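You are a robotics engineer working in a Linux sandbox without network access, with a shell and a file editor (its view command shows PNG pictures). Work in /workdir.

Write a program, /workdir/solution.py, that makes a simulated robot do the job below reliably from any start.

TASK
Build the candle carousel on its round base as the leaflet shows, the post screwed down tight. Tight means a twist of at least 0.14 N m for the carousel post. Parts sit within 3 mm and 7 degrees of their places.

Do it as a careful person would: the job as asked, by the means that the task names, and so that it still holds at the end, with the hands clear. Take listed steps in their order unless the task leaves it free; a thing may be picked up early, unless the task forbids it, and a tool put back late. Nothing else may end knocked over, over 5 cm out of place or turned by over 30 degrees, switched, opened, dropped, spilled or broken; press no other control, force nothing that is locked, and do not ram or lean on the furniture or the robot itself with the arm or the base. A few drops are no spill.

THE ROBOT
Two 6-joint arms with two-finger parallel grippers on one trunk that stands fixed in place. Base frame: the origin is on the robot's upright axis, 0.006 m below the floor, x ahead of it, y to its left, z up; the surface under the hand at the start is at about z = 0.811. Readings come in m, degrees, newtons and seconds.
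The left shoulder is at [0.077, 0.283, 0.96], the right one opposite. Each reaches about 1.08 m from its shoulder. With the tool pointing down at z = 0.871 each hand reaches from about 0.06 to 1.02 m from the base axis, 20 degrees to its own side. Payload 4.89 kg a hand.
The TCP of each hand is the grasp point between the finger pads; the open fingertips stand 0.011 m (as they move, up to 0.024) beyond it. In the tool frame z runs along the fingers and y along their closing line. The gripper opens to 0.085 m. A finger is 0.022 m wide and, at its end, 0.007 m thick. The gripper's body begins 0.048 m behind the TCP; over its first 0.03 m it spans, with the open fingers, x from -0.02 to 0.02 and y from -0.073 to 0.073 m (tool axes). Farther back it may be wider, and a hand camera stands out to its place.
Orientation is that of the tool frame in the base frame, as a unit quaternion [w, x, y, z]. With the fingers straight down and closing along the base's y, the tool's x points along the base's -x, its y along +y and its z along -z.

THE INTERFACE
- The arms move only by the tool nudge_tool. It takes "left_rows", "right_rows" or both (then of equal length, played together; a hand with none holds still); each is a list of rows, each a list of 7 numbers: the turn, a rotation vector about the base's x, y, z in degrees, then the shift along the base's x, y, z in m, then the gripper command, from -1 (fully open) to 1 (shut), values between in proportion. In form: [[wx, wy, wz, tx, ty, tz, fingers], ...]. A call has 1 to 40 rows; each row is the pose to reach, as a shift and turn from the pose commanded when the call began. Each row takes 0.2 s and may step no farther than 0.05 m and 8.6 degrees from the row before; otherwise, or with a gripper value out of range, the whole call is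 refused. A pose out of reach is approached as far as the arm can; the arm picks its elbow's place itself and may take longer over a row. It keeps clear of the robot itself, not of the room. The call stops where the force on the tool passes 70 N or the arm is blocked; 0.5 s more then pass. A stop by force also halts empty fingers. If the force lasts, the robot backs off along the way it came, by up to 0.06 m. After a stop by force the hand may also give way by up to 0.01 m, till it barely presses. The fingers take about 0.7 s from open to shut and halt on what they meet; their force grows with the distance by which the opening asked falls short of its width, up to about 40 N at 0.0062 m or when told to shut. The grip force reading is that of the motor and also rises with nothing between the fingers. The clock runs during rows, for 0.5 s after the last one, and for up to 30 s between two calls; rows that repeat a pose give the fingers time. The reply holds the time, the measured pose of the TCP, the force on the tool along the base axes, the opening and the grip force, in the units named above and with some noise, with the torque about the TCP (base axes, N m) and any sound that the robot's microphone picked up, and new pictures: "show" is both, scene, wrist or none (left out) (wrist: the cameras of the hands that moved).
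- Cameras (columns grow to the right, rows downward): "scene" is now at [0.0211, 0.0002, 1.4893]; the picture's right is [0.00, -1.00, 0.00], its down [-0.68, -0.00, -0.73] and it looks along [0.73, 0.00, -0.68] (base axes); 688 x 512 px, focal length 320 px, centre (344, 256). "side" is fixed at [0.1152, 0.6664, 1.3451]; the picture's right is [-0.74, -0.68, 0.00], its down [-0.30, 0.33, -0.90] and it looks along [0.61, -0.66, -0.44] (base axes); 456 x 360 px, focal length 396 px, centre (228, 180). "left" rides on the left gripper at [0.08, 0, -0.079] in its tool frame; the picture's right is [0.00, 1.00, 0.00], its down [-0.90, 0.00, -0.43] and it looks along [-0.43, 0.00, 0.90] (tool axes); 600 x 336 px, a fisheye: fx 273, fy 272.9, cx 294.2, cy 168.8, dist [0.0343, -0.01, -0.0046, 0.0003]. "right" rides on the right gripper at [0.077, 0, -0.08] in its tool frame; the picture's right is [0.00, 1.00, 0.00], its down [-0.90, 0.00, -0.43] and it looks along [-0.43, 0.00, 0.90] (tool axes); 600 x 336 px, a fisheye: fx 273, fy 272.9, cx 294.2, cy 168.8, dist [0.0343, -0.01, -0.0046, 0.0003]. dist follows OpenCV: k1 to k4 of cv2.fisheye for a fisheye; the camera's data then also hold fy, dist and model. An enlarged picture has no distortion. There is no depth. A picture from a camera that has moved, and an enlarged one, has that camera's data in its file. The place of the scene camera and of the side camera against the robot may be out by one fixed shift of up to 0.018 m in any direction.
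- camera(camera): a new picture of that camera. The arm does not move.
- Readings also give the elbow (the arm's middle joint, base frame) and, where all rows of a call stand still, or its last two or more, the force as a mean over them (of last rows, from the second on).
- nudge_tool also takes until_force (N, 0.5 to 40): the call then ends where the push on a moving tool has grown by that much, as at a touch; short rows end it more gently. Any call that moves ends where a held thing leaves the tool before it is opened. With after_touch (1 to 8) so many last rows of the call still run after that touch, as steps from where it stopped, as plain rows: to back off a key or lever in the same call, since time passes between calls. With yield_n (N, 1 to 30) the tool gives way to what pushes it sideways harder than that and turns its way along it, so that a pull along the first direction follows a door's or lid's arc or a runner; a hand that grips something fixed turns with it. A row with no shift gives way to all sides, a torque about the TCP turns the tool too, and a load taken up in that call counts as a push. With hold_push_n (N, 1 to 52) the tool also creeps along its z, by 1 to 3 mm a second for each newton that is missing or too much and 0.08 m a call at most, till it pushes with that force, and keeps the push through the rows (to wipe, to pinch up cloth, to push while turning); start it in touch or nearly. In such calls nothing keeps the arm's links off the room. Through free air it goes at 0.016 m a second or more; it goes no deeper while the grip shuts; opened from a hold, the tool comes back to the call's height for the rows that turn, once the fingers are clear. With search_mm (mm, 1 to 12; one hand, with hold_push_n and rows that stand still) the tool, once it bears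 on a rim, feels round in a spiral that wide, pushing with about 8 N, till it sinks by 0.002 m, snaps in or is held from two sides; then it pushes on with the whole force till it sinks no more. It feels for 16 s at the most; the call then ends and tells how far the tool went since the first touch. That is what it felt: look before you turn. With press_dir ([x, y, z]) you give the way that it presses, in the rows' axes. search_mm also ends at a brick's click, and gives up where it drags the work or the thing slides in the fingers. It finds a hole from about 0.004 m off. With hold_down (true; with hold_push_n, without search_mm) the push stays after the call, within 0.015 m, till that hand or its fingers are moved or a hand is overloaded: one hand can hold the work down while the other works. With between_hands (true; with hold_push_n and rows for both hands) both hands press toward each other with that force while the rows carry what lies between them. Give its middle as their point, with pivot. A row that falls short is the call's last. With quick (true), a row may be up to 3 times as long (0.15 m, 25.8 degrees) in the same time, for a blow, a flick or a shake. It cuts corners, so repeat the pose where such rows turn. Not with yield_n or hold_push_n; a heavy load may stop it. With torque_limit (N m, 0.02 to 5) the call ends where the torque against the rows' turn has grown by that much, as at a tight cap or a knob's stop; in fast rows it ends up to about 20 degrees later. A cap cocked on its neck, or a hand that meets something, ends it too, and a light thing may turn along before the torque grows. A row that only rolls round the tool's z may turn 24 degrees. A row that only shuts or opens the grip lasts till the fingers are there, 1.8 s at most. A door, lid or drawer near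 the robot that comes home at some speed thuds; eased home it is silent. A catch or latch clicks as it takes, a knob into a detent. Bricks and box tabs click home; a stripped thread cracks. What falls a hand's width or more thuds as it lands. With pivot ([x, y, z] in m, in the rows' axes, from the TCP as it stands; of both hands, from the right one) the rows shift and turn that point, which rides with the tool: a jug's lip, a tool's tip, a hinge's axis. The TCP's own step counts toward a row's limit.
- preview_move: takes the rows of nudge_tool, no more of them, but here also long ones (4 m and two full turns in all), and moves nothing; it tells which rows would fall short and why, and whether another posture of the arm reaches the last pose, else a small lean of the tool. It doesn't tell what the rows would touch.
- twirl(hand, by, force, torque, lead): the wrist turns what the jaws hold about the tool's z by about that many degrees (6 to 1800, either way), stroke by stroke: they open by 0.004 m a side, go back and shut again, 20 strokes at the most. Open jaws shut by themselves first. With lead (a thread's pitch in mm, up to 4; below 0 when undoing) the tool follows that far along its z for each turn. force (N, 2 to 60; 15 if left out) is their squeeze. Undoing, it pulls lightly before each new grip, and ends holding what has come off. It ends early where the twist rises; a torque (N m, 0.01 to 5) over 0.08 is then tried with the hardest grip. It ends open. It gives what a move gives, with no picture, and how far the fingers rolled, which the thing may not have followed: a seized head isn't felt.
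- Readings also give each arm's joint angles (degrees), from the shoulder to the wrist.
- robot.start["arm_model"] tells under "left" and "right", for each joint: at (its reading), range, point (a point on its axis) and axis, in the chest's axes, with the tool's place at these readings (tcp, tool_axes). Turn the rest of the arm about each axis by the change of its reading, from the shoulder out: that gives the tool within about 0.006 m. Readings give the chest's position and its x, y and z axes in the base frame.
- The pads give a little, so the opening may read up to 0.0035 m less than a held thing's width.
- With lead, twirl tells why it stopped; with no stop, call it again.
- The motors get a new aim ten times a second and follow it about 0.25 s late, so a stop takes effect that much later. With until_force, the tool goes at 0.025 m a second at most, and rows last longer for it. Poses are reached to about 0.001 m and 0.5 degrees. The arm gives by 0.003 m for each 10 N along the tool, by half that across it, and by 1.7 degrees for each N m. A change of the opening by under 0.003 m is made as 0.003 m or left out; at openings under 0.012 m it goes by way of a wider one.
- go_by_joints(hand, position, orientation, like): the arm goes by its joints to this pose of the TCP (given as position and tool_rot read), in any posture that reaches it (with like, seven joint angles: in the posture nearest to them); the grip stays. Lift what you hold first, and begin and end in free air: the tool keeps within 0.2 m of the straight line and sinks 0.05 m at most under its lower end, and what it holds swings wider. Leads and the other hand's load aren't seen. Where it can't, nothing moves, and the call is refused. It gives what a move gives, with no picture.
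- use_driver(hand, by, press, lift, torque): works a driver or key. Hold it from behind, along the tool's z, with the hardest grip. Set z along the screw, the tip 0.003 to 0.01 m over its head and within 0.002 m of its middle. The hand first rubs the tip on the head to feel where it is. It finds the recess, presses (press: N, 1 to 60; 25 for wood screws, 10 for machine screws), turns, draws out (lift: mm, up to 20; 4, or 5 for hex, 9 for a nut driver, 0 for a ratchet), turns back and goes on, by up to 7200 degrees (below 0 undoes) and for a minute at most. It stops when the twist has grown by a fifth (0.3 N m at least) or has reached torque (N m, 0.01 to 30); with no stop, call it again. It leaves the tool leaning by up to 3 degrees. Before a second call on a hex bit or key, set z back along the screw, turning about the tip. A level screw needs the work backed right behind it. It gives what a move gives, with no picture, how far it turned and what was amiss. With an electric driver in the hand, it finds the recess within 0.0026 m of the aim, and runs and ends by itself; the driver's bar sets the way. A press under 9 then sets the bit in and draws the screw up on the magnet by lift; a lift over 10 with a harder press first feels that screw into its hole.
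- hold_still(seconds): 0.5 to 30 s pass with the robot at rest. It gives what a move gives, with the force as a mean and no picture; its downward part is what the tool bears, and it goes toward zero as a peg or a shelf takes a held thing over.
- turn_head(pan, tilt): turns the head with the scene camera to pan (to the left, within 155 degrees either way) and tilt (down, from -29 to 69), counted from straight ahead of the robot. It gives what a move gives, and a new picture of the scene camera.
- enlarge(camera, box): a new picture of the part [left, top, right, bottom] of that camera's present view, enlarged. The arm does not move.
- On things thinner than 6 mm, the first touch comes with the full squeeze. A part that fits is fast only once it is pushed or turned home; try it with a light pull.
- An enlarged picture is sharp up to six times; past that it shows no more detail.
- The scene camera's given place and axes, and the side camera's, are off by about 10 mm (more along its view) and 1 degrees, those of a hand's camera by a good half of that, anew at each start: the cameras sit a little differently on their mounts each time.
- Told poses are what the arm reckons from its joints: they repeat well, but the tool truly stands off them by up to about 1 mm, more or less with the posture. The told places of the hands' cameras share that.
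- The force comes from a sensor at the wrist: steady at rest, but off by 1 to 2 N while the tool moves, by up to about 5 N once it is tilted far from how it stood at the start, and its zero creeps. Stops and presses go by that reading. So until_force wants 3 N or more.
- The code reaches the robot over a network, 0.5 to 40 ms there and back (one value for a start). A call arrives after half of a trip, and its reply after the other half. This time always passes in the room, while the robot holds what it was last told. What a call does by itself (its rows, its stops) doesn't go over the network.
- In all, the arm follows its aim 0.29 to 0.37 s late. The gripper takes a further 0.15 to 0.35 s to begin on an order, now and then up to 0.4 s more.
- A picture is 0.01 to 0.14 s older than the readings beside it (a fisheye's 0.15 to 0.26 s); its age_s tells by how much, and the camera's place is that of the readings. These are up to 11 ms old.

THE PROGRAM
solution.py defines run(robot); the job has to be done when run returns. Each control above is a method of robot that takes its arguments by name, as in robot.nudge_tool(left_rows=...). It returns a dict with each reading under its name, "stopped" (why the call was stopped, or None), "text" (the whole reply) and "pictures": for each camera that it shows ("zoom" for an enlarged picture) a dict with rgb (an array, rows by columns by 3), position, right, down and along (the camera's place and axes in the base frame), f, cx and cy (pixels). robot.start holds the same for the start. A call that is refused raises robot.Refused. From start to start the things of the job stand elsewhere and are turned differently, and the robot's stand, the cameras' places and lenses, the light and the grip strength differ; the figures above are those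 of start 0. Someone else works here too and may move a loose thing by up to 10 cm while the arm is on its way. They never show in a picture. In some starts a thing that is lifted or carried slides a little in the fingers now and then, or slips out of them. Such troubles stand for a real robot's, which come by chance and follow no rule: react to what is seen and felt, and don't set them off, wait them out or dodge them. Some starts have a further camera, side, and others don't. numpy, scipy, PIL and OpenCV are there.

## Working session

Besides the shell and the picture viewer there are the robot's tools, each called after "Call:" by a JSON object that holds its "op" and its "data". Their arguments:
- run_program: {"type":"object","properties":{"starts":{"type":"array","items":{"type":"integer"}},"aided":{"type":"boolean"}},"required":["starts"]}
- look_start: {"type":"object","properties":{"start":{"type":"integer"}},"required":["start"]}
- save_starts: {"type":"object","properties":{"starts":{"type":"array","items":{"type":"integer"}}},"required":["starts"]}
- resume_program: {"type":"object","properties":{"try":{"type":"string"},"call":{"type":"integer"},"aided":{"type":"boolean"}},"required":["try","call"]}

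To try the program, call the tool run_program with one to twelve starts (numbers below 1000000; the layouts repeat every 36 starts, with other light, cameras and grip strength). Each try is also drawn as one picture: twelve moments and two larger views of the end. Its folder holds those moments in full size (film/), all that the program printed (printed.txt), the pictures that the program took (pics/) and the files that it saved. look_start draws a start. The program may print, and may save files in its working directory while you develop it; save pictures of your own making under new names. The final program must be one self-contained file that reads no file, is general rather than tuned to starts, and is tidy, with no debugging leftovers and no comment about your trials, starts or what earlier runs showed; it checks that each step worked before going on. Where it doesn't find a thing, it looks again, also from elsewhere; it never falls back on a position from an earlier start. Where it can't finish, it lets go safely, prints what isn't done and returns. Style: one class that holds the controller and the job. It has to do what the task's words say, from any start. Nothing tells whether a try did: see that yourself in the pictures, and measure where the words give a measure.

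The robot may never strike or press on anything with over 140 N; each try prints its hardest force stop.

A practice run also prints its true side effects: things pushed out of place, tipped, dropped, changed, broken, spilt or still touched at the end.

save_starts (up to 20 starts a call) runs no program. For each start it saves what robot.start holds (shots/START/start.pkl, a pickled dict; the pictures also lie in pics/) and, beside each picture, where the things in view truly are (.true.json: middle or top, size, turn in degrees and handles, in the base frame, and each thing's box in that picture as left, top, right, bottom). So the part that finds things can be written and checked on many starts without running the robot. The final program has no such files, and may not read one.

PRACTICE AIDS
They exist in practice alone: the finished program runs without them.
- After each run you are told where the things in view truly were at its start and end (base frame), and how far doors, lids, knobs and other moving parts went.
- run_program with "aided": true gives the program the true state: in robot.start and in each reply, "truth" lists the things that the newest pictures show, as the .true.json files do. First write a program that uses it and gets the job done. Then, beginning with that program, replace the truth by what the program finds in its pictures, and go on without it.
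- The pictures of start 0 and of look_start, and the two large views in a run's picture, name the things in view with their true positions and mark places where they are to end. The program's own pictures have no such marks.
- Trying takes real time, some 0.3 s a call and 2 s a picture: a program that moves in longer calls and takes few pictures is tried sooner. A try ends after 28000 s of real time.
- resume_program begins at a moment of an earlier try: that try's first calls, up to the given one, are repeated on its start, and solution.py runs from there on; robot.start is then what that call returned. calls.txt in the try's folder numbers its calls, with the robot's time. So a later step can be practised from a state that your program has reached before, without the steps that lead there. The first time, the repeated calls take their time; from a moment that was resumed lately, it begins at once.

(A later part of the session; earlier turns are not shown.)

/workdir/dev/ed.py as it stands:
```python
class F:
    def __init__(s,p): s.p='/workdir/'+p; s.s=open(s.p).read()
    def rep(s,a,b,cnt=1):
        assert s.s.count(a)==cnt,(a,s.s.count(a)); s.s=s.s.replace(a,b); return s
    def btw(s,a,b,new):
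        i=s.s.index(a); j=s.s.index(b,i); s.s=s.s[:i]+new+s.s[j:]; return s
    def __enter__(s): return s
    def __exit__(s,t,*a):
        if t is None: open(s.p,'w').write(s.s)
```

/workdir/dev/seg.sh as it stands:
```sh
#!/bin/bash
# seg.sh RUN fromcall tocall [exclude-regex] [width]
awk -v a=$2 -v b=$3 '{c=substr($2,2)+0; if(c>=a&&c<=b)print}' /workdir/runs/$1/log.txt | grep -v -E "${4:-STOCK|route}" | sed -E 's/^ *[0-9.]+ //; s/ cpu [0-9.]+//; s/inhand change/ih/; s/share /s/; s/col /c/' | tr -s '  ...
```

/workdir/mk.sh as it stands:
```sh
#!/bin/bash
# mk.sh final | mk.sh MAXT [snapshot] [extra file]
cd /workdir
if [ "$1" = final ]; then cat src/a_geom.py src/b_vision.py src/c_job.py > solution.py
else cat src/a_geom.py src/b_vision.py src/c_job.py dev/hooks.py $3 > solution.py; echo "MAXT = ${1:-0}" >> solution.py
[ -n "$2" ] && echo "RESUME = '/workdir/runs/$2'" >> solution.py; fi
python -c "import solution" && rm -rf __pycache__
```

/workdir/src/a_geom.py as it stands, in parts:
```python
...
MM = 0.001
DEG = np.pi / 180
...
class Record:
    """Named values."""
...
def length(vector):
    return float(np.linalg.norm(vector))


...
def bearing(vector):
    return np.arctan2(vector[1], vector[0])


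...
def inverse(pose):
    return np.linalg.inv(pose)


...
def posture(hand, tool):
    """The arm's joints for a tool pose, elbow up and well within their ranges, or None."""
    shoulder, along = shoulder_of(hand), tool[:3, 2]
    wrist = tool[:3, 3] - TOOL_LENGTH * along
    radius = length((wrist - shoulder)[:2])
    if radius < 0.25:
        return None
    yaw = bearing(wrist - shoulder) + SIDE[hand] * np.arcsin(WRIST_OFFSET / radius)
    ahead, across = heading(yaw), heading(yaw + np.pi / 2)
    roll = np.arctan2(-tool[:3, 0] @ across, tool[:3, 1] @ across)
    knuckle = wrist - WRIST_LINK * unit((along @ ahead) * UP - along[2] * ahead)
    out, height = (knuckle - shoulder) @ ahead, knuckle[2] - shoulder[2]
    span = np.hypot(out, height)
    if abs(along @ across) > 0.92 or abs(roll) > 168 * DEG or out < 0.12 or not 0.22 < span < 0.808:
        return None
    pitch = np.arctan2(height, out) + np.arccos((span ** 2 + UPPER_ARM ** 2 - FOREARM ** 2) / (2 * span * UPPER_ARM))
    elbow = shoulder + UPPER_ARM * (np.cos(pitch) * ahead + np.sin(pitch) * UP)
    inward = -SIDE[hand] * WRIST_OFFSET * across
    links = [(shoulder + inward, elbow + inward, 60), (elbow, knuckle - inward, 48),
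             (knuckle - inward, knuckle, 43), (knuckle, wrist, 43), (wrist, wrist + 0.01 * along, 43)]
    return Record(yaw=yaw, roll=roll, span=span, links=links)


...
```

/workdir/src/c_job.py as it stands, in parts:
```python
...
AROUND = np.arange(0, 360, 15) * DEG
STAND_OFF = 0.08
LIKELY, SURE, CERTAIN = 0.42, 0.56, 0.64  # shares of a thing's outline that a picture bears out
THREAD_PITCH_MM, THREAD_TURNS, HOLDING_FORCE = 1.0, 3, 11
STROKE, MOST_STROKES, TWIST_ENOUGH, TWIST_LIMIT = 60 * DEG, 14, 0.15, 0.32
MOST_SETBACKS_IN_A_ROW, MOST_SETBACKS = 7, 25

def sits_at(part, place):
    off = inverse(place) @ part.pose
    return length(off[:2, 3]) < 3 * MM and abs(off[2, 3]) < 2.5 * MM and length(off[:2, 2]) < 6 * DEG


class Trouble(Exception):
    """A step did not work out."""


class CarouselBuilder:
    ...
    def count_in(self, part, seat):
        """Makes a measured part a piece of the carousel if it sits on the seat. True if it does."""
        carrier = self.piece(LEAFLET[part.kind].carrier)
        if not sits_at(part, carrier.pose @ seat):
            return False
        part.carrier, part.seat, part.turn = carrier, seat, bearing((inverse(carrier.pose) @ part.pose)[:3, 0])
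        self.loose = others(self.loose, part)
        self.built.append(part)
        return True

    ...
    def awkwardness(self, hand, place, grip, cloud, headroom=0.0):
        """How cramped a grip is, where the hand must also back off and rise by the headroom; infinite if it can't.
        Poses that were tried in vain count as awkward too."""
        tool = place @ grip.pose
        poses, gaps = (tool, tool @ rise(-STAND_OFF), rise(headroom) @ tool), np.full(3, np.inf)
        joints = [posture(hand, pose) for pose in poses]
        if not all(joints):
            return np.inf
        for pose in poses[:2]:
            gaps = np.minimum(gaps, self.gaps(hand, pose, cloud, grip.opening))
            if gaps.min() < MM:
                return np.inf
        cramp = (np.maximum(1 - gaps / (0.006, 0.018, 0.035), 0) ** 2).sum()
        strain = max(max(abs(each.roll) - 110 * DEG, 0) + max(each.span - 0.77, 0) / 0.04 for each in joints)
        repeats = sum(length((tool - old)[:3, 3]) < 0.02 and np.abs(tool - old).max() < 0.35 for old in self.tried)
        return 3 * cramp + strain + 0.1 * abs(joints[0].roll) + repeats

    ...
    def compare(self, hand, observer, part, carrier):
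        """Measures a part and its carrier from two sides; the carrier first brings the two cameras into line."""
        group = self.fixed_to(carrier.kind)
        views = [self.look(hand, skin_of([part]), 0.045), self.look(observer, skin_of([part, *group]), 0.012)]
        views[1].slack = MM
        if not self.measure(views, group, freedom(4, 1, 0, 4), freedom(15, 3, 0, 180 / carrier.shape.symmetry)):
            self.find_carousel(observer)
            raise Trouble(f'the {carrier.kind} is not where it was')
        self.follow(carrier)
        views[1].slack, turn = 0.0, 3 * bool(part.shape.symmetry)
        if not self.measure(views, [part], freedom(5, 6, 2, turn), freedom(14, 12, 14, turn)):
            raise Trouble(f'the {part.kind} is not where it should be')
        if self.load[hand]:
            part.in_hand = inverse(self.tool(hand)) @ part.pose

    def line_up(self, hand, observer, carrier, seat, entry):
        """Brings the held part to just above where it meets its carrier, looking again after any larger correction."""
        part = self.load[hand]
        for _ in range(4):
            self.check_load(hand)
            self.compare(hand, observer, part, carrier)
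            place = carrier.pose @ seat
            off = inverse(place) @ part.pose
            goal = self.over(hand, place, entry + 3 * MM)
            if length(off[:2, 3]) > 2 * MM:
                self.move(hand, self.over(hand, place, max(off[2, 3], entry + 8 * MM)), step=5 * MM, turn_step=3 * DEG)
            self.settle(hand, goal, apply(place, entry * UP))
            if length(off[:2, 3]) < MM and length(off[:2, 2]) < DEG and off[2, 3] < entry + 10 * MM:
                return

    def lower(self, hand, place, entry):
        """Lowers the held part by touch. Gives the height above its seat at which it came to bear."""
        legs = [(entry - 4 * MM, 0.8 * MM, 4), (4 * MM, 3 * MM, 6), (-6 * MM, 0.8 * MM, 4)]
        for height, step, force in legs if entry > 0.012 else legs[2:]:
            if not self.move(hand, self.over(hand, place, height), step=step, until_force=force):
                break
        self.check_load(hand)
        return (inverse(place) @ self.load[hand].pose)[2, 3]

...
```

View /workdir/dev/a.png

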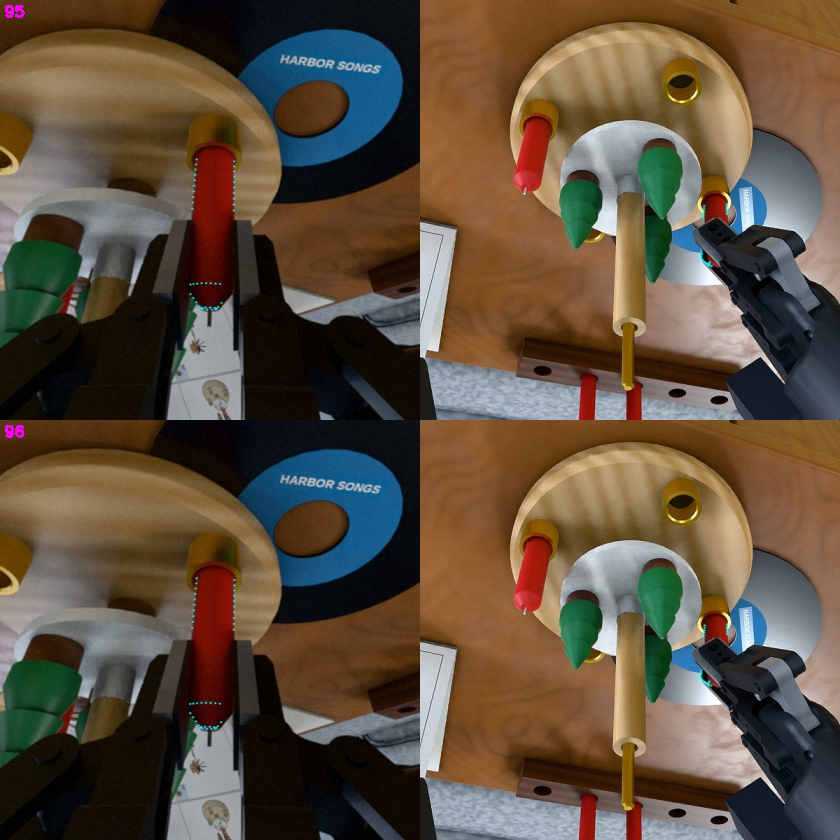

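```bash
cd /workdir && cat > /tmp/e.py <<'EOF'
exec(open('dev/ed.py').read())
with F('src/a_geom.py') as f:
    f.rep("    if abs(along @ across) > 0.92 or abs(roll)","    fold = abs(along @ across)\n    if fold > 0.92 or abs(roll)")
    f.rep("    return Record(yaw=yaw, roll=roll, span=span, links=links)","""    strain = max(abs(roll) - 110 * DEG, 0) + max(span - 0.77, 0) / 0.04 + max(fold - 0.8, 0) / 0.06
    return Record(yaw=yaw, roll=roll, strain=strain, links=links)""")
with F('src/c_job.py') as f:
    f.rep("""        strain = max(max(abs(each.roll) - 110 * DEG, 0) + max(each.span - 0.77, 0) / 0.04 for each in joints)
""","")
    f.rep("return 3 * cramp + strain + 0.1","return 3 * cramp + max(each.strain for each in joints) + 0.1")
    f.rep("views[1].slack, turn = 0.0, 3","views[1].slack, turn = 0.15 * MM, 3")
    f.rep('''                self.compare(hand, observer, part, carrier)
                if sits_at(part, carrier.pose @ seat):
                    return observer
''','''                if step.entry < SHORT_ENTRY:
                    self.compare(hand, observer, part, carrier)
                if (inverse(carrier.pose @ seat) @ part.pose)[2, 3] < 3 * MM:
                    return observer
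''')
    f.rep("legs if entry > 0.012 else","legs if entry > SHORT_ENTRY else")
    f.rep("STAND_OFF = 0.08\n","STAND_OFF = 0.08\nSHORT_ENTRY = 0.012  # below this, touch alone cannot tell a seated part from one that rests on its peg\n")
    f.btw("def sits_at","class Trouble","")
    f.rep('''        if not sits_at(part, carrier.pose @ seat):
            return False
        part.carrier, part.seat, part.turn = carrier, seat, bearing((inverse(carrier.pose) @ part.pose)[:3, 0])
''','''        off = inverse(carrier.pose @ seat) @ part.pose
        if length(off[:2, 3]) > 3 * MM or abs(off[2, 3]) > 2.5 * MM or length(off[:2, 2]) > 6 * DEG:
            return False
        part.carrier, part.seat, part.turn = carrier, seat, bearing(off[:3, 0])
''')
    f.rep("60 * DEG, 14, 0.15","60 * DEG, 24, 0.15")
EOF
python /tmp/e.py && ./mk.sh 8
```

```text
(no output)
```

Call:
{"op": "run_program", "data": {"starts": [40,41,43,44,45,46,47,48]}}

```text
start 40: the program ran to its end; ended at 1296 s after 816 calls; force stops 0; side effects: none; picture: runs/023_start40/film.png
truly, at the start (base frame, m): carousel base middle [0.591, 0.243, 0.837], turned -88.0 degrees; carousel platform middle [0.734, -0.269, 0.826], turned 144.0 degrees; toy fir tree middle [0.777, 0.353, 0.845], turned -80.0 degrees; toy fir tree middle [0.74, 0.418, 0.845], turned 93.0 degrees; toy fir tree middle [0.707, 0.353, 0.846], turned 56.0 degrees; carousel sleeve middle [0.883, 0.253, 0.87], turned -72.0 degrees; carousel fan wheel middle [0.655, -0.11, 0.835], turned -80.0 degrees; short red candle middle [0.821, 0.443, 0.859], turned -72.0 degrees; short red candle middle [0.837, 0.396, 0.859], turned -72.0 degrees; short red candle middle [0.852, 0.348, 0.859], turned -72.0 degrees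; short red candle middle [0.867, 0.301, 0.859], turned -72.0 degrees; carousel post middle [0.78, 0.536, 0.907], turned -48.0 degrees; slow waltzes record middle [0.582, 0.509, 0.816], turned 11.0 degrees; tonearm needle middle [0.515, 0.692, 0.92], slid to 0.0001 (shut 0.0, open 0.012); harbor songs record middle [0.621, 0.313, 0.816], turned 41.0 degrees; tonearm middle [0.656, 0.719, 0.926], turned to 0.0 degrees (shut 0.0, open 39.0)
truly, at the end (base frame, m): carousel base middle [0.591, 0.245, 0.837], turned -105.0 degrees; carousel platform middle [0.591, 0.245, 0.882], turned -160.0 degrees; toy fir tree middle [0.58, 0.275, 0.907], turned -86.0 degrees; toy fir tree middle [0.622, 0.239, 0.907], turned 57.0 degrees; toy fir tree middle [0.571, 0.221, 0.907], turned 77.0 degrees; carousel sleeve middle [0.591, 0.245, 0.942], turned -51.0 degrees; carousel fan wheel middle [0.591, 0.244, 1.03], turned -55.0 degrees; short red candle middle [0.625, 0.187, 0.879], turned 41.0 degrees; short red candle middle [0.649, 0.279, 0.879], turned -159.0 degrees; short red candle middle [0.533, 0.211, 0.879], turned -76.0 degrees; short red candle middle [0.556, 0.303, 0.879], turned -97.0 degrees; carousel post middle [0.591, 0.245, 0.933], turned -93.0 degrees; tonearm needle middle [0.515, 0.692, 0.92], slid to 0.0001 (shut 0.0, open 0.012); record player volume knob middle [0.442, 0.696, 0.851], turned to 0.0 degrees (shut 0.0, open 200.0); slow waltzes record middle [0.582, 0.509, 0.816], turned 11.0 degrees
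truly, parts that move: tonearm needle slides from 0 (shut) to 12 (open) mm: 0.1 at the start, 0.1 to 0.1 on the way, 0.1 at the end; tonearm turns from 0 (shut) to 39 (open) degrees: 0 at the start, 0 to 0 on the way, 0 at the end; record player volume knob turns from 0 (shut) to 200 (open) degrees: 0 at the start, 0 to 0 on the way, 0 at the end; desk phone zero key slides from 0 (shut) to 2 (open) mm: -0 at the start, -0 to -0 on the way, -0 at the end; desk phone nine key slides from 0 (shut) to 2 (open) mm: -0 at the start, -0 to -0 on the way, -0 at the end; sideboard top right drawer slides from 0 (shut) to 290 (open) mm: 0 at the start, 0 to 0 on the way, 0 at the end; sideboard top left drawer slides from 0 (shut) to 290 (open) mm: 0 at the start, 0 to 0 on the way, 0 at the end
Trouble: the base is not to be found.
Trouble: the base is not to be found.
Trouble: the base is not to be found.
Trouble: the base is not to be found.
Trouble: the base is not to be found.
Trouble: the base is not to be found.
Trouble: the platform is not where it was.
Trouble: the base is not where it was.
The carousel is built.
12 built; troubles 8

start 41: the program ran to its end; ended at 905 s after 517 calls; force stops 0; side effects: none; picture: runs/023_start41/film.png
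truly, at the start (base frame, m): carousel base middle [0.6, 0.204, 0.825], turned 88.0 degrees; carousel platform middle [0.711, -0.236, 0.814], turned 97.0 degrees; toy fir tree middle [0.667, 0.432, 0.835], turned -127.0 degrees; toy fir tree middle [0.798, 0.241, 0.833], turned -6.0 degrees; toy fir tree middle [0.736, 0.263, 0.833], turned 10.0 degrees; carousel sleeve middle [0.879, 0.265, 0.858], turned -73.0 degrees; carousel fan wheel middle [0.661, -0.009, 0.823], turned -145.0 degrees; short red candle middle [0.82, 0.456, 0.847], turned -73.0 degrees; short red candle middle [0.834, 0.409, 0.847], turned -73.0 degrees; short red candle middle [0.849, 0.361, 0.847], turned -73.0 degrees; short red candle middle [0.864, 0.313, 0.847], turned -73.0 degrees; carousel post middle [0.81, 0.57, 0.896], turned -61.0 degrees; slow waltzes record middle [0.59, 0.547, 0.804], turned 10.0 degrees; tonearm needle middle [0.525, 0.731, 0.908], slid to 0.0001 (shut 0.0, open 0.012); harbor songs record middle [0.633, 0.344, 0.804], turned 43.0 degrees; tonearm middle [0.667, 0.755, 0.915], turned to 0.0 degrees (shut 0.0, open 39.0)
truly, at the end (base frame, m): carousel base middle [0.599, 0.207, 0.825], turned 85.0 degrees; carousel platform middle [0.599, 0.207, 0.87], turned -139.0 degrees; toy fir tree middle [0.589, 0.177, 0.894], turned -151.0 degrees; toy fir tree middle [0.629, 0.212, 0.895], turned -97.0 degrees; toy fir tree middle [0.579, 0.23, 0.895], turned 14.0 degrees; carousel sleeve middle [0.599, 0.205, 0.93], turned -44.0 degrees; carousel fan wheel middle [0.599, 0.205, 1.018], turned -131.0 degrees; short red candle middle [0.642, 0.154, 0.866], turned 22.0 degrees; short red candle middle [0.65, 0.25, 0.867], turned -146.0 degrees; short red candle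 middle [0.547, 0.163, 0.866], turned -85.0 degrees; short red candle middle [0.555, 0.258, 0.867], turned -107.0 degrees; carousel post middle [0.599, 0.205, 0.921], turned -85.0 degrees; tonearm needle middle [0.525, 0.731, 0.908], slid to 0.0001 (shut 0.0, open 0.012); slow waltzes record middle [0.59, 0.547, 0.804], turned 10.0 degrees
truly, parts that move: tonearm needle slides from 0 (shut) to 12 (open) mm: 0.1 at the start, 0.1 to 0.1 on the way, 0.1 at the end; tonearm turns from 0 (shut) to 39 (open) degrees: 0 at the start, 0 to 0 on the way, 0 at the end; sideboard top right drawer slides from 0 (shut) to 290 (open) mm: 0 at the start, 0 to 0 on the way, 0 at the end; sideboard top left drawer slides from 0 (shut) to 290 (open) mm: 0 at the start, 0 to 0 on the way, 0 at the end; desk phone zero key slides from 0 (shut) to 2 (open) mm: -0 at the start, -0 to -0 on the way, -0 at the end; desk phone nine key slides from 0 (shut) to 2 (open) mm: -0 at the start, -0 to -0 on the way, -0 at the end
The carousel is built.
12 built; troubles 0

start 43: the program ran to its end; ended at 912 s after 520 calls; force stops 0; side effects: none; picture: runs/023_start43/film.png
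truly, at the start (base frame, m): carousel base middle [0.66, 0.113, 0.817], turned -72.0 degrees; carousel platform middle [0.693, -0.285, 0.807], turned 142.0 degrees; toy fir tree middle [0.778, 0.254, 0.826], turned 46.0 degrees; toy fir tree middle [0.728, 0.356, 0.828], turned -61.0 degrees; toy fir tree middle [0.644, 0.52, 0.828], turned 84.0 degrees; carousel sleeve middle [0.852, 0.292, 0.851], turned -74.0 degrees; carousel fan wheel middle [0.717, -0.076, 0.816], turned -156.0 degrees; short red candle middle [0.796, 0.484, 0.84], turned -74.0 degrees; short red candle middle [0.81, 0.436, 0.84], turned -74.0 degrees; short red candle middle [0.824, 0.388, 0.84], turned -74.0 degrees; short red candle middle [0.838, 0.34, 0.84], turned -74.0 degrees; carousel post middle [0.713, 0.532, 0.889], turned -56.0 degrees; slow waltzes record middle [0.573, 0.535, 0.797], turned 21.0 degrees; harbor songs record middle [0.637, 0.342, 0.797], turned 43.0 degrees; tonearm needle middle [0.518, 0.717, 0.901], slid to 0.0001 (shut 0.0, open 0.012); tonearm middle [0.658, 0.749, 0.908], turned to 0.0 degrees (shut 0.0, open 39.0)
truly, at the end (base frame, m): carousel base middle [0.659, 0.114, 0.817], turned -85.0 degrees; carousel platform middle [0.658, 0.114, 0.861], turned -172.0 degrees; toy fir tree middle [0.687, 0.102, 0.886], turned 172.0 degrees; toy fir tree middle [0.633, 0.095, 0.886], turned -55.0 degrees; toy fir tree middle [0.654, 0.145, 0.886], turned -14.0 degrees; carousel sleeve middle [0.658, 0.114, 0.921], turned -68.0 degrees; carousel fan wheel middle [0.659, 0.113, 1.009], turned -135.0 degrees; short red candle middle [0.71, 0.071, 0.858], turned 33.0 degrees; short red candle middle [0.701, 0.166, 0.858], turned -173.0 degrees; short red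 candle middle [0.615, 0.062, 0.858], turned -31.0 degrees; short red candle middle [0.606, 0.157, 0.858], turned -95.0 degrees; carousel post middle [0.659, 0.114, 0.913], turned -100.0 degrees; tonearm needle middle [0.518, 0.717, 0.901], slid to 0.0001 (shut 0.0, open 0.012); slow waltzes record middle [0.573, 0.535, 0.797], turned 21.0 degrees
truly, parts that move: tonearm needle slides from 0 (shut) to 12 (open) mm: 0.1 at the start, 0.1 to 0.1 on the way, 0.1 at the end; tonearm turns from 0 (shut) to 39 (open) degrees: 0 at the start, 0 to 0 on the way, 0 at the end; sideboard top right drawer slides from 0 (shut) to 290 (open) mm: 0 at the start, 0 to 0 on the way, 0 at the end; desk phone zero key slides from 0 (shut) to 2 (open) mm: -0 at the start, -0 to -0 on the way, -0 at the end; desk phone nine key slides from 0 (shut) to 2 (open) mm: -0 at the start, -0 to -0 on the way, -0 at the end; sideboard top left drawer slides from 0 (shut) to 290 (open) mm: 0 at the start, 0 to 0 on the way, 0 at the end
The carousel is built.
12 built; troubles 0

start 44: the program ran to its end; ended at 893 s after 519 calls; force stops 0; side effects: none; picture: runs/023_start44/film.png
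truly, at the start (base frame, m): carousel base middle [0.638, 0.15, 0.823], turned 19.0 degrees; carousel platform middle [0.669, -0.354, 0.811], turned 101.0 degrees; toy fir tree middle [0.67, 0.381, 0.832], turned -165.0 degrees; toy fir tree middle [0.707, 0.012, 0.83], turned -165.0 degrees; toy fir tree middle [0.778, 0.325, 0.83], turned -10.0 degrees; carousel sleeve middle [0.871, 0.119, 0.855], turned -87.0 degrees; carousel fan wheel middle [0.663, -0.173, 0.82], turned 161.0 degrees; short red candle middle [0.859, 0.318, 0.844], turned -87.0 degrees; short red candle middle [0.862, 0.268, 0.844], turned -87.0 degrees; short red candle middle [0.865, 0.218, 0.844], turned -87.0 degrees; short red candle middle [0.868, 0.168, 0.844], turned -87.0 degrees; carousel post middle [0.864, 0.395, 0.893], turned -53.0 degrees; slow waltzes record middle [0.616, 0.437, 0.801], turned 6.0 degrees; tonearm needle middle [0.603, 0.606, 0.905], slid to 0.0001 (shut 0.0, open 0.012); harbor songs record middle [0.676, 0.21, 0.801], turned 38.0 degrees; candle carousel leaflet middle [0.896, -0.138, 0.933], turned -85.0 degrees
truly, at the end (base frame, m): carousel base middle [0.638, 0.151, 0.823], turned 17.0 degrees; carousel platform middle [0.637, 0.151, 0.867], turned -145.0 degrees; toy fir tree middle [0.62, 0.177, 0.892], turned 149.0 degrees; toy fir tree middle [0.668, 0.154, 0.892], turned -11.0 degrees; toy fir tree middle [0.624, 0.123, 0.892], turned 34.0 degrees; carousel sleeve middle [0.638, 0.151, 0.927], turned -40.0 degrees; carousel fan wheel middle [0.638, 0.151, 1.015], turned 179.0 degrees; short red candle middle [0.696, 0.119, 0.864], turned 11.0 degrees; short red candle middle [0.67, 0.21, 0.864], turned -147.0 degrees; short red candle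 middle [0.606, 0.092, 0.864], turned -29.0 degrees; short red candle middle [0.578, 0.182, 0.864], turned -66.0 degrees; carousel post middle [0.638, 0.151, 0.919], turned -81.0 degrees; tonearm needle middle [0.603, 0.606, 0.905], slid to 0.0001 (shut 0.0, open 0.012); record player volume knob middle [0.531, 0.617, 0.836], turned to 0.0 degrees (shut 0.0, open 200.0)
truly, parts that move: tonearm needle slides from 0 (shut) to 12 (open) mm: 0.1 at the start, 0.1 to 0.1 on the way, 0.1 at the end; sideboard top right drawer slides from 0 (shut) to 290 (open) mm: 0 at the start, 0 to 0 on the way, 0 at the end; record player volume knob turns from 0 (shut) to 200 (open) degrees: 0 at the start, 0 to 0 on the way, 0 at the end; sideboard top left drawer slides from 0 (shut) to 290 (open) mm: 0 at the start, 0 to 0 on the way, 0 at the end; tonearm turns from 0 (shut) to 39 (open) degrees: 0 at the start, 0 to 0 on the way, 0 at the end; desk phone zero key slides from 0 (shut) to 2 (open) mm: -0 at the start, -0 to -0 on the way, -0 at the end; desk phone nine key slides from 0 (shut) to 2 (open) mm: -0 at the start, -0 to -0 on the way, -0 at the end
The carousel is built.
12 built; troubles 0

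start 45: the program ran to its end; ended at 946 s after 540 calls; force stops 0; side effects: none; picture: runs/023_start45/film.png
truly, at the start (base frame, m): carousel base middle [0.532, 0.173, 0.832], turned 153.0 degrees; carousel platform middle [0.655, -0.212, 0.822], turned 73.0 degrees; toy fir tree middle [0.662, 0.494, 0.841], turned 106.0 degrees; toy fir tree middle [0.574, 0.35, 0.842], turned 171.0 degrees; toy fir tree middle [0.581, 0.534, 0.842], turned -86.0 degrees; carousel sleeve middle [0.774, 0.314, 0.866], turned -76.0 degrees; carousel fan wheel middle [0.6, -0.046, 0.831], turned -78.0 degrees; short red candle middle [0.724, 0.508, 0.855], turned -76.0 degrees; short red candle middle [0.736, 0.459, 0.855], turned -76.0 degrees; short red candle middle [0.749, 0.411, 0.855], turned -76.0 degrees; short red candle middle [0.761, 0.362, 0.855], turned -76.0 degrees; carousel post middle [0.7, 0.58, 0.904], turned -64.0 degrees; slow waltzes record middle [0.51, 0.595, 0.812], turned 16.0 degrees; candle carousel leaflet middle [0.813, 0.0, 0.944], turned -79.0 degrees; harbor songs record middle [0.575, 0.341, 0.812], turned 28.0 degrees; tonearm needle middle [0.467, 0.755, 0.916], slid to 0.0001 (shut 0.0, open 0.012)
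truly, at the end (base frame, m): carousel base middle [0.53, 0.172, 0.832], turned 138.0 degrees; carousel platform middle [0.53, 0.172, 0.876], turned 123.0 degrees; toy fir tree middle [0.556, 0.189, 0.901], turned -26.0 degrees; toy fir tree middle [0.501, 0.186, 0.901], turned -111.0 degrees; toy fir tree middle [0.531, 0.14, 0.901], turned 40.0 degrees; carousel sleeve middle [0.529, 0.172, 0.936], turned -94.0 degrees; carousel fan wheel middle [0.53, 0.172, 1.024], turned -46.0 degrees; short red candle middle [0.533, 0.105, 0.873], turned 18.0 degrees; short red candle middle [0.526, 0.239, 0.873], turned -127.0 degrees; short red candle middle [0.462, 0.168, 0.873], turned -88.0 degrees; short red candle middle [0.597, 0.175, 0.873], turned -87.0 degrees; carousel post middle [0.53, 0.172, 0.928], turned -118.0 degrees; tonearm needle middle [0.467, 0.755, 0.916], slid to 0.0001 (shut 0.0, open 0.012); slow waltzes record middle [0.51, 0.595, 0.812], turned 16.0 degrees; harbor songs record middle [0.575, 0.341, 0.812], turned 28.0 degrees
truly, parts that move: tonearm needle slides from 0 (shut) to 12 (open) mm: 0.1 at the start, 0.1 to 0.1 on the way, 0.1 at the end; sideboard top right drawer slides from 0 (shut) to 290 (open) mm: 0 at the start, 0 to 0 on the way, 0 at the end; tonearm turns from 0 (shut) to 39 (open) degrees: 0 at the start, 0 to 0 on the way, 0 at the end; desk phone zero key slides from 0 (shut) to 2 (open) mm: -0 at the start, -0 to -0 on the way, -0 at the end; desk phone nine key slides from 0 (shut) to 2 (open) mm: -0 at the start, -0 to -0 on the way, -0 at the end; sideboard top left drawer slides from 0 (shut) to 290 (open) mm: 0 at the start, 0 to 0 on the way, 0 at the end
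The carousel is built.
12 built; troubles 0

start 46: the program ran to its end; ended at 884 s after 513 calls; force stops 0; side effects: none; picture: runs/023_start46/film.png
truly, at the start (base frame, m): carousel base middle [0.609, 0.079, 0.831], turned -162.0 degrees; carousel platform middle [0.679, -0.325, 0.821], turned -159.0 degrees; toy fir tree middle [0.652, 0.271, 0.842], turned 16.0 degrees; toy fir tree middle [0.628, 0.315, 0.842], turned -114.0 degrees; toy fir tree middle [0.703, 0.262, 0.842], turned -125.0 degrees; carousel sleeve middle [0.83, 0.229, 0.865], turned -87.0 degrees; carousel fan wheel middle [0.674, -0.166, 0.83], turned -86.0 degrees; short red candle middle [0.819, 0.428, 0.854], turned -87.0 degrees; short red candle middle [0.822, 0.378, 0.854], turned -87.0 degrees; short red candle middle [0.825, 0.328, 0.854], turned -87.0 degrees; short red candle middle [0.827, 0.279, 0.854], turned -87.0 degrees; carousel post middle [0.731, 0.426, 0.902], turned -45.0 degrees; harbor songs record middle [0.637, 0.23, 0.811], turned 37.0 degrees; slow waltzes record middle [0.587, 0.431, 0.811], turned 8.0 degrees; tonearm needle middle [0.528, 0.617, 0.914], slid to 0.0001 (shut 0.0, open 0.012); candle carousel leaflet middle [0.865, -0.096, 0.942], turned -83.0 degrees
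truly, at the end (base frame, m): carousel base middle [0.61, 0.081, 0.831], turned -165.0 degrees; carousel platform middle [0.61, 0.08, 0.876], turned -158.0 degrees; toy fir tree middle [0.599, 0.109, 0.901], turned -33.0 degrees; toy fir tree middle [0.591, 0.055, 0.9], turned -78.0 degrees; toy fir tree middle [0.64, 0.075, 0.901], turned 60.0 degrees; carousel sleeve middle [0.609, 0.079, 0.936], turned -107.0 degrees; carousel fan wheel middle [0.609, 0.079, 1.024], turned -66.0 degrees; short red candle middle [0.668, 0.046, 0.872], turned 33.0 degrees; short red candle middle [0.552, 0.114, 0.873], turned -100.0 degrees; short red candle middle [0.644, 0.139, 0.873], turned 149.0 degrees; short red candle middle [0.575, 0.022, 0.872], turned -63.0 degrees; carousel post middle [0.61, 0.079, 0.927], turned -88.0 degrees; tonearm needle middle [0.528, 0.617, 0.914], slid to 0.0001 (shut 0.0, open 0.012); record player volume knob middle [0.456, 0.624, 0.846], turned to 0.0 degrees (shut 0.0, open 200.0); tonearm middle [0.671, 0.637, 0.921], turned to 0.0 degrees (shut 0.0, open 39.0); slow waltzes record middle [0.587, 0.431, 0.811], turned 8.0 degrees
truly, parts that move: tonearm needle slides from 0 (shut) to 12 (open) mm: 0.1 at the start, 0.1 to 0.1 on the way, 0.1 at the end; record player volume knob turns from 0 (shut) to 200 (open) degrees: 0 at the start, 0 to 0 on the way, 0 at the end; tonearm turns from 0 (shut) to 39 (open) degrees: 0 at the start, 0 to 0 on the way, 0 at the end; sideboard top right drawer slides from 0 (shut) to 290 (open) mm: 0 at the start, 0 to 0 on the way, 0 at the end; sideboard top left drawer slides from 0 (shut) to 290 (open) mm: 0 at the start, 0 to 0 on the way, 0 at the end; desk phone zero key slides from 0 (shut)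 to 2 (open) mm: -0 at the start, -0 to -0 on the way, -0 at the end; desk phone nine key slides from 0 (shut) to 2 (open) mm: -0 at the start, -0 to -0 on the way, -0 at the end
The carousel is built.
12 built; troubles 0

start 47: the program ran to its end; ended at 904 s after 519 calls; force stops 0; side effects: none; picture: runs/023_start47/film.png
truly, at the start (base frame, m): carousel base middle [0.605, -0.064, 0.832], turned -93.0 degrees; carousel platform middle [0.635, -0.411, 0.823], turned -126.0 degrees; toy fir tree middle [0.615, 0.219, 0.844], turned -13.0 degrees; toy fir tree middle [0.629, 0.164, 0.842], turned 91.0 degrees; toy fir tree middle [0.582, 0.08, 0.843], turned 135.0 degrees; carousel sleeve middle [0.8, 0.068, 0.867], turned -99.0 degrees; carousel fan wheel middle [0.607, -0.245, 0.832], turned -89.0 degrees; short red candle middle [0.83, 0.266, 0.856], turned -99.0 degrees; short red candle middle [0.823, 0.216, 0.856], turned -99.0 degrees; short red candle middle [0.815, 0.167, 0.856], turned -99.0 degrees; short red candle middle [0.807, 0.117, 0.856], turned -99.0 degrees; carousel post middle [0.836, 0.33, 0.904], turned -73.0 degrees; candle carousel leaflet middle [0.833, -0.225, 0.944], turned -88.0 degrees; harbor songs record middle [0.632, 0.158, 0.813], turned 31.0 degrees; slow waltzes record middle [0.63, 0.358, 0.813], turned 1.0 degrees; tonearm needle middle [0.598, 0.55, 0.916], slid to 0.0001 (shut 0.0, open 0.012)
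truly, at the end (base frame, m): carousel base middle [0.602, -0.065, 0.832], turned -115.0 degrees; carousel platform middle [0.602, -0.065, 0.877], turned -66.0 degrees; toy fir tree middle [0.573, -0.078, 0.902], turned 7.0 degrees; toy fir tree middle [0.605, -0.034, 0.902], turned 24.0 degrees; toy fir tree middle [0.627, -0.084, 0.902], turned -114.0 degrees; carousel sleeve middle [0.602, -0.065, 0.937], turned -95.0 degrees; carousel fan wheel middle [0.603, -0.065, 1.025], turned -79.0 degrees; short red candle middle [0.578, -0.002, 0.874], turned -128.0 degrees; short red candle middle [0.539, -0.088, 0.874], turned -127.0 degrees; short red candle middle [0.665, -0.041, 0.874], turned 141.0 degrees; short red candle middle [0.625, -0.128, 0.874], turned -73.0 degrees; carousel post middle [0.602, -0.065, 0.928], turned -118.0 degrees; tonearm needle middle [0.598, 0.55, 0.916], slid to 0.0001 (shut 0.0, open 0.012); record player volume knob middle [0.527, 0.567, 0.848], turned to 0.0 degrees (shut 0.0, open 200.0); record player speed switch middle [0.53, 0.647, 0.844], turned to -0.0 degrees (shut 0.0, open 50.0)
truly, parts that move: tonearm needle slides from 0 (shut) to 12 (open) mm: 0.1 at the start, 0.1 to 0.1 on the way, 0.1 at the end; record player volume knob turns from 0 (shut) to 200 (open) degrees: 0 at the start, 0 to 0 on the way, 0 at the end; record player speed switch turns from 0 (shut) to 50 (open) degrees: -0 at the start, -0 to -0 on the way, -0 at the end; sideboard top right drawer slides from 0 (shut) to 290 (open) mm: 0 at the start, 0 to 0 on the way, 0 at the end; tonearm turns from 0 (shut) to 39 (open) degrees: 0 at the start, 0 to 0 on the way, 0 at the end; desk phone zero key slides from 0 (shut) to 2 (open) mm: -0 at the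 start, -0 to -0 on the way, -0 at the end; sideboard top left drawer slides from 0 (shut) to 290 (open) mm: 0 at the start, 0 to 0 on the way, 0 at the end
The carousel is built.
12 built; troubles 0

start 48: the program ran to its end; ended at 886 s after 519 calls; force stops 0; side effects: none; picture: runs/023_start48/film.png
truly, at the start (base frame, m): carousel base middle [0.562, 0.191, 0.834], turned -173.0 degrees; carousel platform middle [0.659, -0.138, 0.825], turned 49.0 degrees; toy fir tree middle [0.614, 0.395, 0.846], turned 64.0 degrees; toy fir tree middle [0.598, 0.48, 0.846], turned -149.0 degrees; toy fir tree middle [0.554, 0.374, 0.846], turned -11.0 degrees; carousel sleeve middle [0.814, 0.393, 0.869], turned -77.0 degrees; carousel fan wheel middle [0.611, 0.012, 0.834], turned -78.0 degrees; short red candle middle [0.768, 0.588, 0.858], turned -77.0 degrees; short red candle middle [0.78, 0.539, 0.858], turned -77.0 degrees; short red candle middle [0.791, 0.49, 0.858], turned -77.0 degrees; short red candle middle [0.802, 0.441, 0.858], turned -77.0 degrees; carousel post middle [0.708, 0.523, 0.906], turned -51.0 degrees; slow waltzes record middle [0.512, 0.608, 0.815], turned 12.0 degrees; tonearm needle middle [0.441, 0.79, 0.918], slid to 0.0001 (shut 0.0, open 0.012); harbor songs record middle [0.554, 0.412, 0.815], turned 42.0 degrees; tonearm middle [0.582, 0.819, 0.925], turned to 0.0 degrees (shut 0.0, open 39.0)
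truly, at the end (base frame, m): carousel base middle [0.561, 0.193, 0.834], turned 179.0 degrees; carousel platform middle [0.561, 0.193, 0.879], turned 88.0 degrees; toy fir tree middle [0.592, 0.191, 0.904], turned -11.0 degrees; toy fir tree middle [0.546, 0.22, 0.904], turned 143.0 degrees; toy fir tree middle [0.544, 0.167, 0.904], turned 18.0 degrees; carousel sleeve middle [0.561, 0.193, 0.939], turned -92.0 degrees; carousel fan wheel middle [0.56, 0.193, 1.027], turned -63.0 degrees; short red candle middle [0.607, 0.144, 0.876], turned 8.0 degrees; short red candle middle [0.513, 0.241, 0.876], turned -113.0 degrees; short red candle middle [0.512, 0.146, 0.876], turned -111.0 degrees; short red candle middle [0.609, 0.24, 0.876], turned 149.0 degrees; carousel post middle [0.561, 0.193, 0.93], turned -95.0 degrees; harbor songs record middle [0.554, 0.412, 0.815], turned 42.0 degrees; slow waltzes record middle [0.512, 0.608, 0.815], turned 12.0 degrees; tonearm needle middle [0.441, 0.79, 0.918], slid to 0.0001 (shut 0.0, open 0.012)
truly, parts that move: tonearm needle slides from 0 (shut) to 12 (open) mm: 0.1 at the start, 0.1 to 0.1 on the way, 0.1 at the end; tonearm turns from 0 (shut) to 39 (open) degrees: 0 at the start, 0 to 0 on the way, 0 at the end; sideboard top right drawer slides from 0 (shut) to 290 (open) mm: 0 at the start, 0 to 0 on the way, 0 at the end; desk phone zero key slides from 0 (shut) to 2 (open) mm: -0 at the start, -0 to -0 on the way, -0 at the end; desk phone nine key slides from 0 (shut) to 2 (open) mm: -0 at the start, -0 to -0 on the way, -0 at the end; sideboard top left drawer slides from 0 (shut) to 290 (open) mm: 0 at the start, 0 to 0 on the way, 0 at the end
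The carousel is built.
12 built; troubles 0
```

```bash
cd /workdir; dev/seg.sh 023_start40 0 24 'route' 140 | head -24; grep -E "TROUBLE" runs/023_start40/log.txt; python dev/st.py '023_*' | cut -c1-150
```

```text
c0 STEP 0 find the parts
c5 STOCK ()
c8 fit o001 base [612.9 241.9 814.5] t[0.3 2. ] y2 s0.41 c0.92 det 0.49
c9 fit o002 fan wheel [687.1 -115.1 812.1] t[-0.6 0.7] y11 s0.71 c0.87 det 0.64
c10 fit o003 platform [769.4 -278.4 812.9] t[-2. 1.1] y53 s0.53 c0.96 det 0.57
c11 fit o004 platform [1102.6 688.5 810.1] t[-0.1 0.4] y32 s0.20 c0.89 det 0.17
c12 fit o005 platform [1014.4 235.6 811. ] t[0.2 0.7] y90 s0.19 c0.85 det 0.16
c13 fit o006 candle [886.6 355.6 816.2] t[-0.3 0.4] y0 s0.81 c0.94 det 0.63
c14 fit o007 candle [871.5 404.7 815.1] t[-0.4 0.4] y0 s0.84 c0.93 det 0.62
c15 fit o008 candle [902.1 306.7 817.2] t[-0.4 0.5] y0 s0.80 c0.93 det 0.62
c16 fit o009 candle [853.2 452.4 816.1] t[-0.4 0.3] y0 s0.80 c0.92 det 0.61
c17 fit o010 tree [765.5 423.6 812.2] t[0.7 0.9] y-0 s0.83 c0.95 det 0.56
c18 fit o011 tree [805.3 358.4 811. ] t[0.9 0.7] y-0 s0.64 c0.95 det 0.53
c18 fit o012 tree [799.2 355.5 816.3] t[0.8 1.1] y-0 s0.80 c0.95 det 0.53
c19 fit o013 tree [734.2 357.8 811.7] t[1. 0.5] y-0 s0.45 c0.95 det 0.49
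c19 fit o014 tree [727. 353.9 815.1] t[7.9 5. ] y-0 s0.85 c0.95 det 0.49
c20 fit o015 post [807.2 544.7 810.2] t[0.4 1.1] y-0 s0.82 c0.82 det 0.63
c21 fit o016 sleeve [920.4 258.5 817.5] t[-0.7 0.5] y0 s0.86 c0.89 det 0.63
c24 fit o017 base [599.3 235.7 811.4] t[-1. -1.2] y2 s0.27 c0.95 det 0.63
  37.7 c31 TROUBLE Trouble: the base is not to be found.
  74.1 c61 TROUBLE Trouble: the base is not to be found.
 109.2 c91 TROUBLE Trouble: the base is not to be found.
 143.6 c121 TROUBLE Trouble: the base is not to be found.
 177.3 c151 TROUBLE Trouble: the base is not to be found.
 211.5 c181 TROUBLE Trouble: the base is not to be found.
 806.0 c524 TROUBLE Trouble: the platform is not where it was.
1271.1 c807 TROUBLE Trouble: the base is not where it was.Traceback (most recent call last):
  File "/workdir/dev/st.py", line 18, in <module>
    S[m[1],st].append(max(f[1:3] for f in fits[i+1:])); C[m[1],st].append(fits[i][1:3]); wide[m[1],st]+=len(fits)-i-2
                      ~~~^^^^^^^^^^^^^^^^^^^^^^^^^^^^
ValueError: max() iterable argument is empty
```

```bash
cd /workdir && dev/seg.sh 023_start40 181 235 'route|fit o... (tree|candle|post|sleeve|fan|plat)' 140 | head -30;  dev/seg.sh 023_start40 500 530 'route' 140; dev/seg.sh 023_start40 785 816 'route' 140
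```

```text
c181 TROUBLE Trouble: the base is not to be found.
c182 STEP 0 find the parts
c185 STOCK ()
c188 fit o106 base [613.1 245.7 815.1] t[0. -0.8] y4 s0.36 c0.91 det 0.49
c204 fit o121 base [598.2 236.1 814.1] t[1.5 -0.5] y1 s0.37 c0.95 det 0.64
c207 fit o122 base [597. 236. 818.4] t[0.2 0.3] y2 s0.46 c0.96 det 0.60
c207 STOCK done {} [('leaflet', '[838. -84.9 810. ] t[0. 0.] y13', 0.62), ('record player', '[479. 627.4 810. ] t[0. 0.] y12', 0.69), ('phon
c208 fit o123 base [603.5 239.8 828.1] t[-0.5 0.5] y3 s0.82 c0.91
c208 fit o124 base [603.6 239.8 828.1] t[-0.5 0.5] y3 s0.82 c0.91
c210 fit o125 base [590.4 251.4 820.9] t[-0.5 -0.3] y2 s0.82 c0.95
c210 fit o126 base [590.4 251.4 820.9] t[-0.5 -0.3] y2 s0.81 c0.95
c212 fit o127 base [584.2 244.4 820.2] t[-0.2 -0.6] y2 s0.80 c0.85
c212 fit o128 base [584.2 244.4 820.2] t[-0.2 -0.6] y2 s0.80 c0.85
c214 fit o129 base [591.4 244.3 817. ] t[-0. -0.2] y2 s0.83 c0.95
c214 fit o130 base [591.4 244.3 817. ] t[-0. -0.2] y2 s0.83 c0.95
c216 fit o131 base [592.8 244.5 814.7] t[0.1 -0.2] y2 s0.72 c0.95
c216 fit o132 base [592.8 244.5 814.7] t[0.1 -0.2] y2 s0.72 c0.95
c216 handeye [-6.89 1.71 4.52] [0.33 -0.01 0.01] res 0.41 [592. 244.4 816.8] t[-0.1 -0.3] y2
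c219 fit o133 base [596.1 235.6 822.5] t[-0.6 -0.1] y2 s0.77 c0.95
c219 fit o134 base [596.1 235.6 822.5] t[-0.6 -0.1] y2 s0.77 c0.95
c221 fit o135 base [586.9 238.4 823.4] t[-0.5 0.2] y2 s0.79 c0.87
c221 fit o136 base [586.9 238.4 823.4] t[-0.4 0.2] y2 s0.79 c0.87
c224 fit o137 base [591.8 243.7 819.5] t[-0.2 -0.1] y2 s0.73 c0.95
c224 fit o138 base [591.8 243.7 819.5] t[-0.2 -0.1] y2 s0.73 c0.95
c226 fit o139 base [592.1 242.7 817. ] t[-0.1 -0.1] y2 s0.74 c0.95
c226 fit o140 base [592.1 242.7 817. ] t[-0.1 -0.1] y2 s0.74 c0.95
c226 handeye [5.9 -4.34 3.73] [0.38 0.15 -0.39] res 0.58 [592.1 242.4 816.5] t[-0.2 -0.1] y2
c228 STOCK ['post']
c231 fit o141 base [592. 242.4 816.5] t[-0.1 -0. ] y2 s0.81 c0.90
c500 fit o207 platform [593.5 246.7 870.7] t[-0.1 -0.9] y110 s0.28 c0.64 slack [1.6 0. -1.5]
c500 fit o208 platform [591.5 244.5 872. ] t[-0.2 -0.9] y110 s0.42 c0.72 slack [-0.4 -1.8 -0.5]
c501 fit o209 base [591.6 246.8 818.4] t[-0.1 -0.2] y-15 s0.80 c0.58
c506 fit o210 platform [591.8 244.6 869.9] t[-0.5 -0.1] y110 s0.77 c0.87 slack [-0.1 -1.8 -2.3]
c506 fit o211 tree [622.5 241.6 908.1] t[0.3 -0.2] y-153 s0.85 c0.79 slack [-0.1 -0.1 -0.2]
c506 COMPARE tree held off [2.2 -1.3 31.9] t[-0.4 -0.7] y98 ih [-1.1 -0. 0.3] t[-0.4 0.3] y-0
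c512 fit o212 platform [592.1 247.6 869.9] t[-0.6 -0.4] y110 s0.30 c0.85 slack [0.1 0.7 -2. ]
c512 fit o213 platform [591.5 244.6 869.7] t[-0.6 -0.3] y110 s0.76 c0.85 slack [-0.5 -2. -2.4]
c512 fit o214 tree [621.9 239.2 889.2] t[-0.9 0.2] y-153 s0.85 c0.78 slack [-0.1 -0.1 -0.1]
c512 COMPARE tree held off [0.1 -0.1 13.3] t[0.5 0.2] y98 ih [0.2 -0. 0. ] t[0.1 0. ] y-0
c521 LOWER tree bears at -0.5 [-0.1 -0.1 -0.5] t[-0.1 -0.2] y98 [-1.4, -0.6, -0.9] True
c523 fit o215 platform [593.6 247.5 870.9] t[-0.4 -0.5] y110 s0.38 c0.80 slack [1.7 0.8 -1.3]
c523 fit o216 platform [593.7 247.6 871. ] t[-0.4 -0.5] y110 s0.39 c0.80 slack [1.8 0.9 -1.2]
c524 fit o217 base [591.7 246.8 818.4] t[-0.1 -0.2] y-15 s0.82 c0.57
c524 TROUBLE Trouble: the platform is not where it was.
c530 STOCK ['tree']
c785 fit o293 base [592. 244.3 818.5] t[-0. -0.3] y-14 s0.66 c0.63 slack [0.3 -2.6 0.5]
c785 fit o294 fan wheel [591.8 244.7 1031.6] t[0. -0.3] y35 s0.50 c0.87 slack [-0.2 -0. -0.2]
c785 fit o295 fan wheel [591.8 244.7 1031.6] t[0. -0.3] y35 s0.51 c0.87 slack [-0.1 -0. -0.2]
c785 COMPARE fan wheel held off [-0.6 1.4 20.1] t[0. -0.] y50 ih [-0.1 0.1 0.6] t[-0.1 -0.1] y-0
c791 fit o296 base [592.1 244.4 818.3] t[-0. -0.4] y-14 s0.61 c0.57 slack [0.4 -2.7 0.3]
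c791 fit o297 base [592.1 244.4 818.3] t[-0. -0.4] y-14 s0.61 c0.57 slack [0.4 -2.7 0.4]
c791 fit o298 fan wheel [591.6 243.5 1029.2] t[0.1 -0.2] y36 s0.71 c0.87 slack [-0.4 -0.1 -0.6]
c791 COMPARE fan wheel held off [-0.5 0.5 17.9] t[0.1 0.2] y50 ih [-0.4 -0.1 -0.7] t[0.1 0.1] y0
c802 LOWER fan wheel bears at -1.5 [-0.2 0.1 -1.5] t[0.2 0.1] y50 [0.0, -1.3, 2.0] True
c806 fit o299 base [592.5 244.4 818.9] t[-0. -0.2] y-14 s0.55 c0.33 slack [0.7 -2.4 0.8]
c806 fit o300 base [592. 245.9 818.4] t[0. -0.2] y-14 s0.51 c0.33 slack [0.3 -0.9 0.4]
c807 fit o301 base [591.9 246.9 817.7] t[-0.1 -0.3] y-14 s0.89 c0.32
c807 TROUBLE Trouble: the base is not where it was.
c808 STOCK ['fan wheel']
c813 fit o302 base [591.7 244.3 816.5] t[-0.1 -0.1] y-14 s0.76 c0.49
c814 fit o303 fan wheel [592.4 243.8 1008.5] t[-0.1 -0.1] y-10 s0.76 c0.90
c814 STOCK done {} [('leaflet', '[792.8 -86.9 816.5] t[0. 0.] y13', 0.84), ('record player', '[457.8 612.2 816.5] t[0. 0.] y11', 0.64), ('ph
c814 STEP 13 fit fan wheel 1 of 1
c814 STEP 14 check the carousel
c815 fit o304 base [591.6 244.2 816.6] t[-0.1 -0.1] y-14 s0.82 c0.47
c816 fit o305 platform [591.7 244.2 870.7] t[-0.2 -0.1] y110 s0.83 c0.87
c816 fit o306 tree [571.7 220.8 876.1] t[-0.2 -0.3] y18 s0.73 c0.93
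c816 fit o307 tree [580.9 273.9 876.2] t[-0.1 -0.2] y-5 s0.70 c0.95
c816 fit o308 tree [621.8 238.8 876.7] t[0.3 0.1] y-38 s0.59 c0.66
c816 fit o309 sleeve [591. 244.1 892.6] t[0. 0.1] y21 s0.82 c0.50
c816 fit o310 candle [625.3 186.5 840.2] t[0. -0.2] y114 s0.77 c0.91
c816 fit o311 candle [648.7 278.5 840.5] t[0.2 -0.3] y-88 s0.68 c0.30
c816 fit o312 candle [534.3 210.7 840.5] t[-0.7 -0.2] y-4 s0.78 c0.91
c816 fit o313 candle [557.1 302.1 840.1] t[-0. -0.1] y-24 s0.80 c0.92
c816 fit o314 fan wheel [593.1 244.1 1008.1] t[-0.1 -0.1] y-9 s0.79 c0.89
c816 END real 1536 ['base', 'post', 'platform', 'tree', 'tree', 'tree', 'sleeve', 'candle', 'candle', 'candle', 'candle', 'fan wheel']
```

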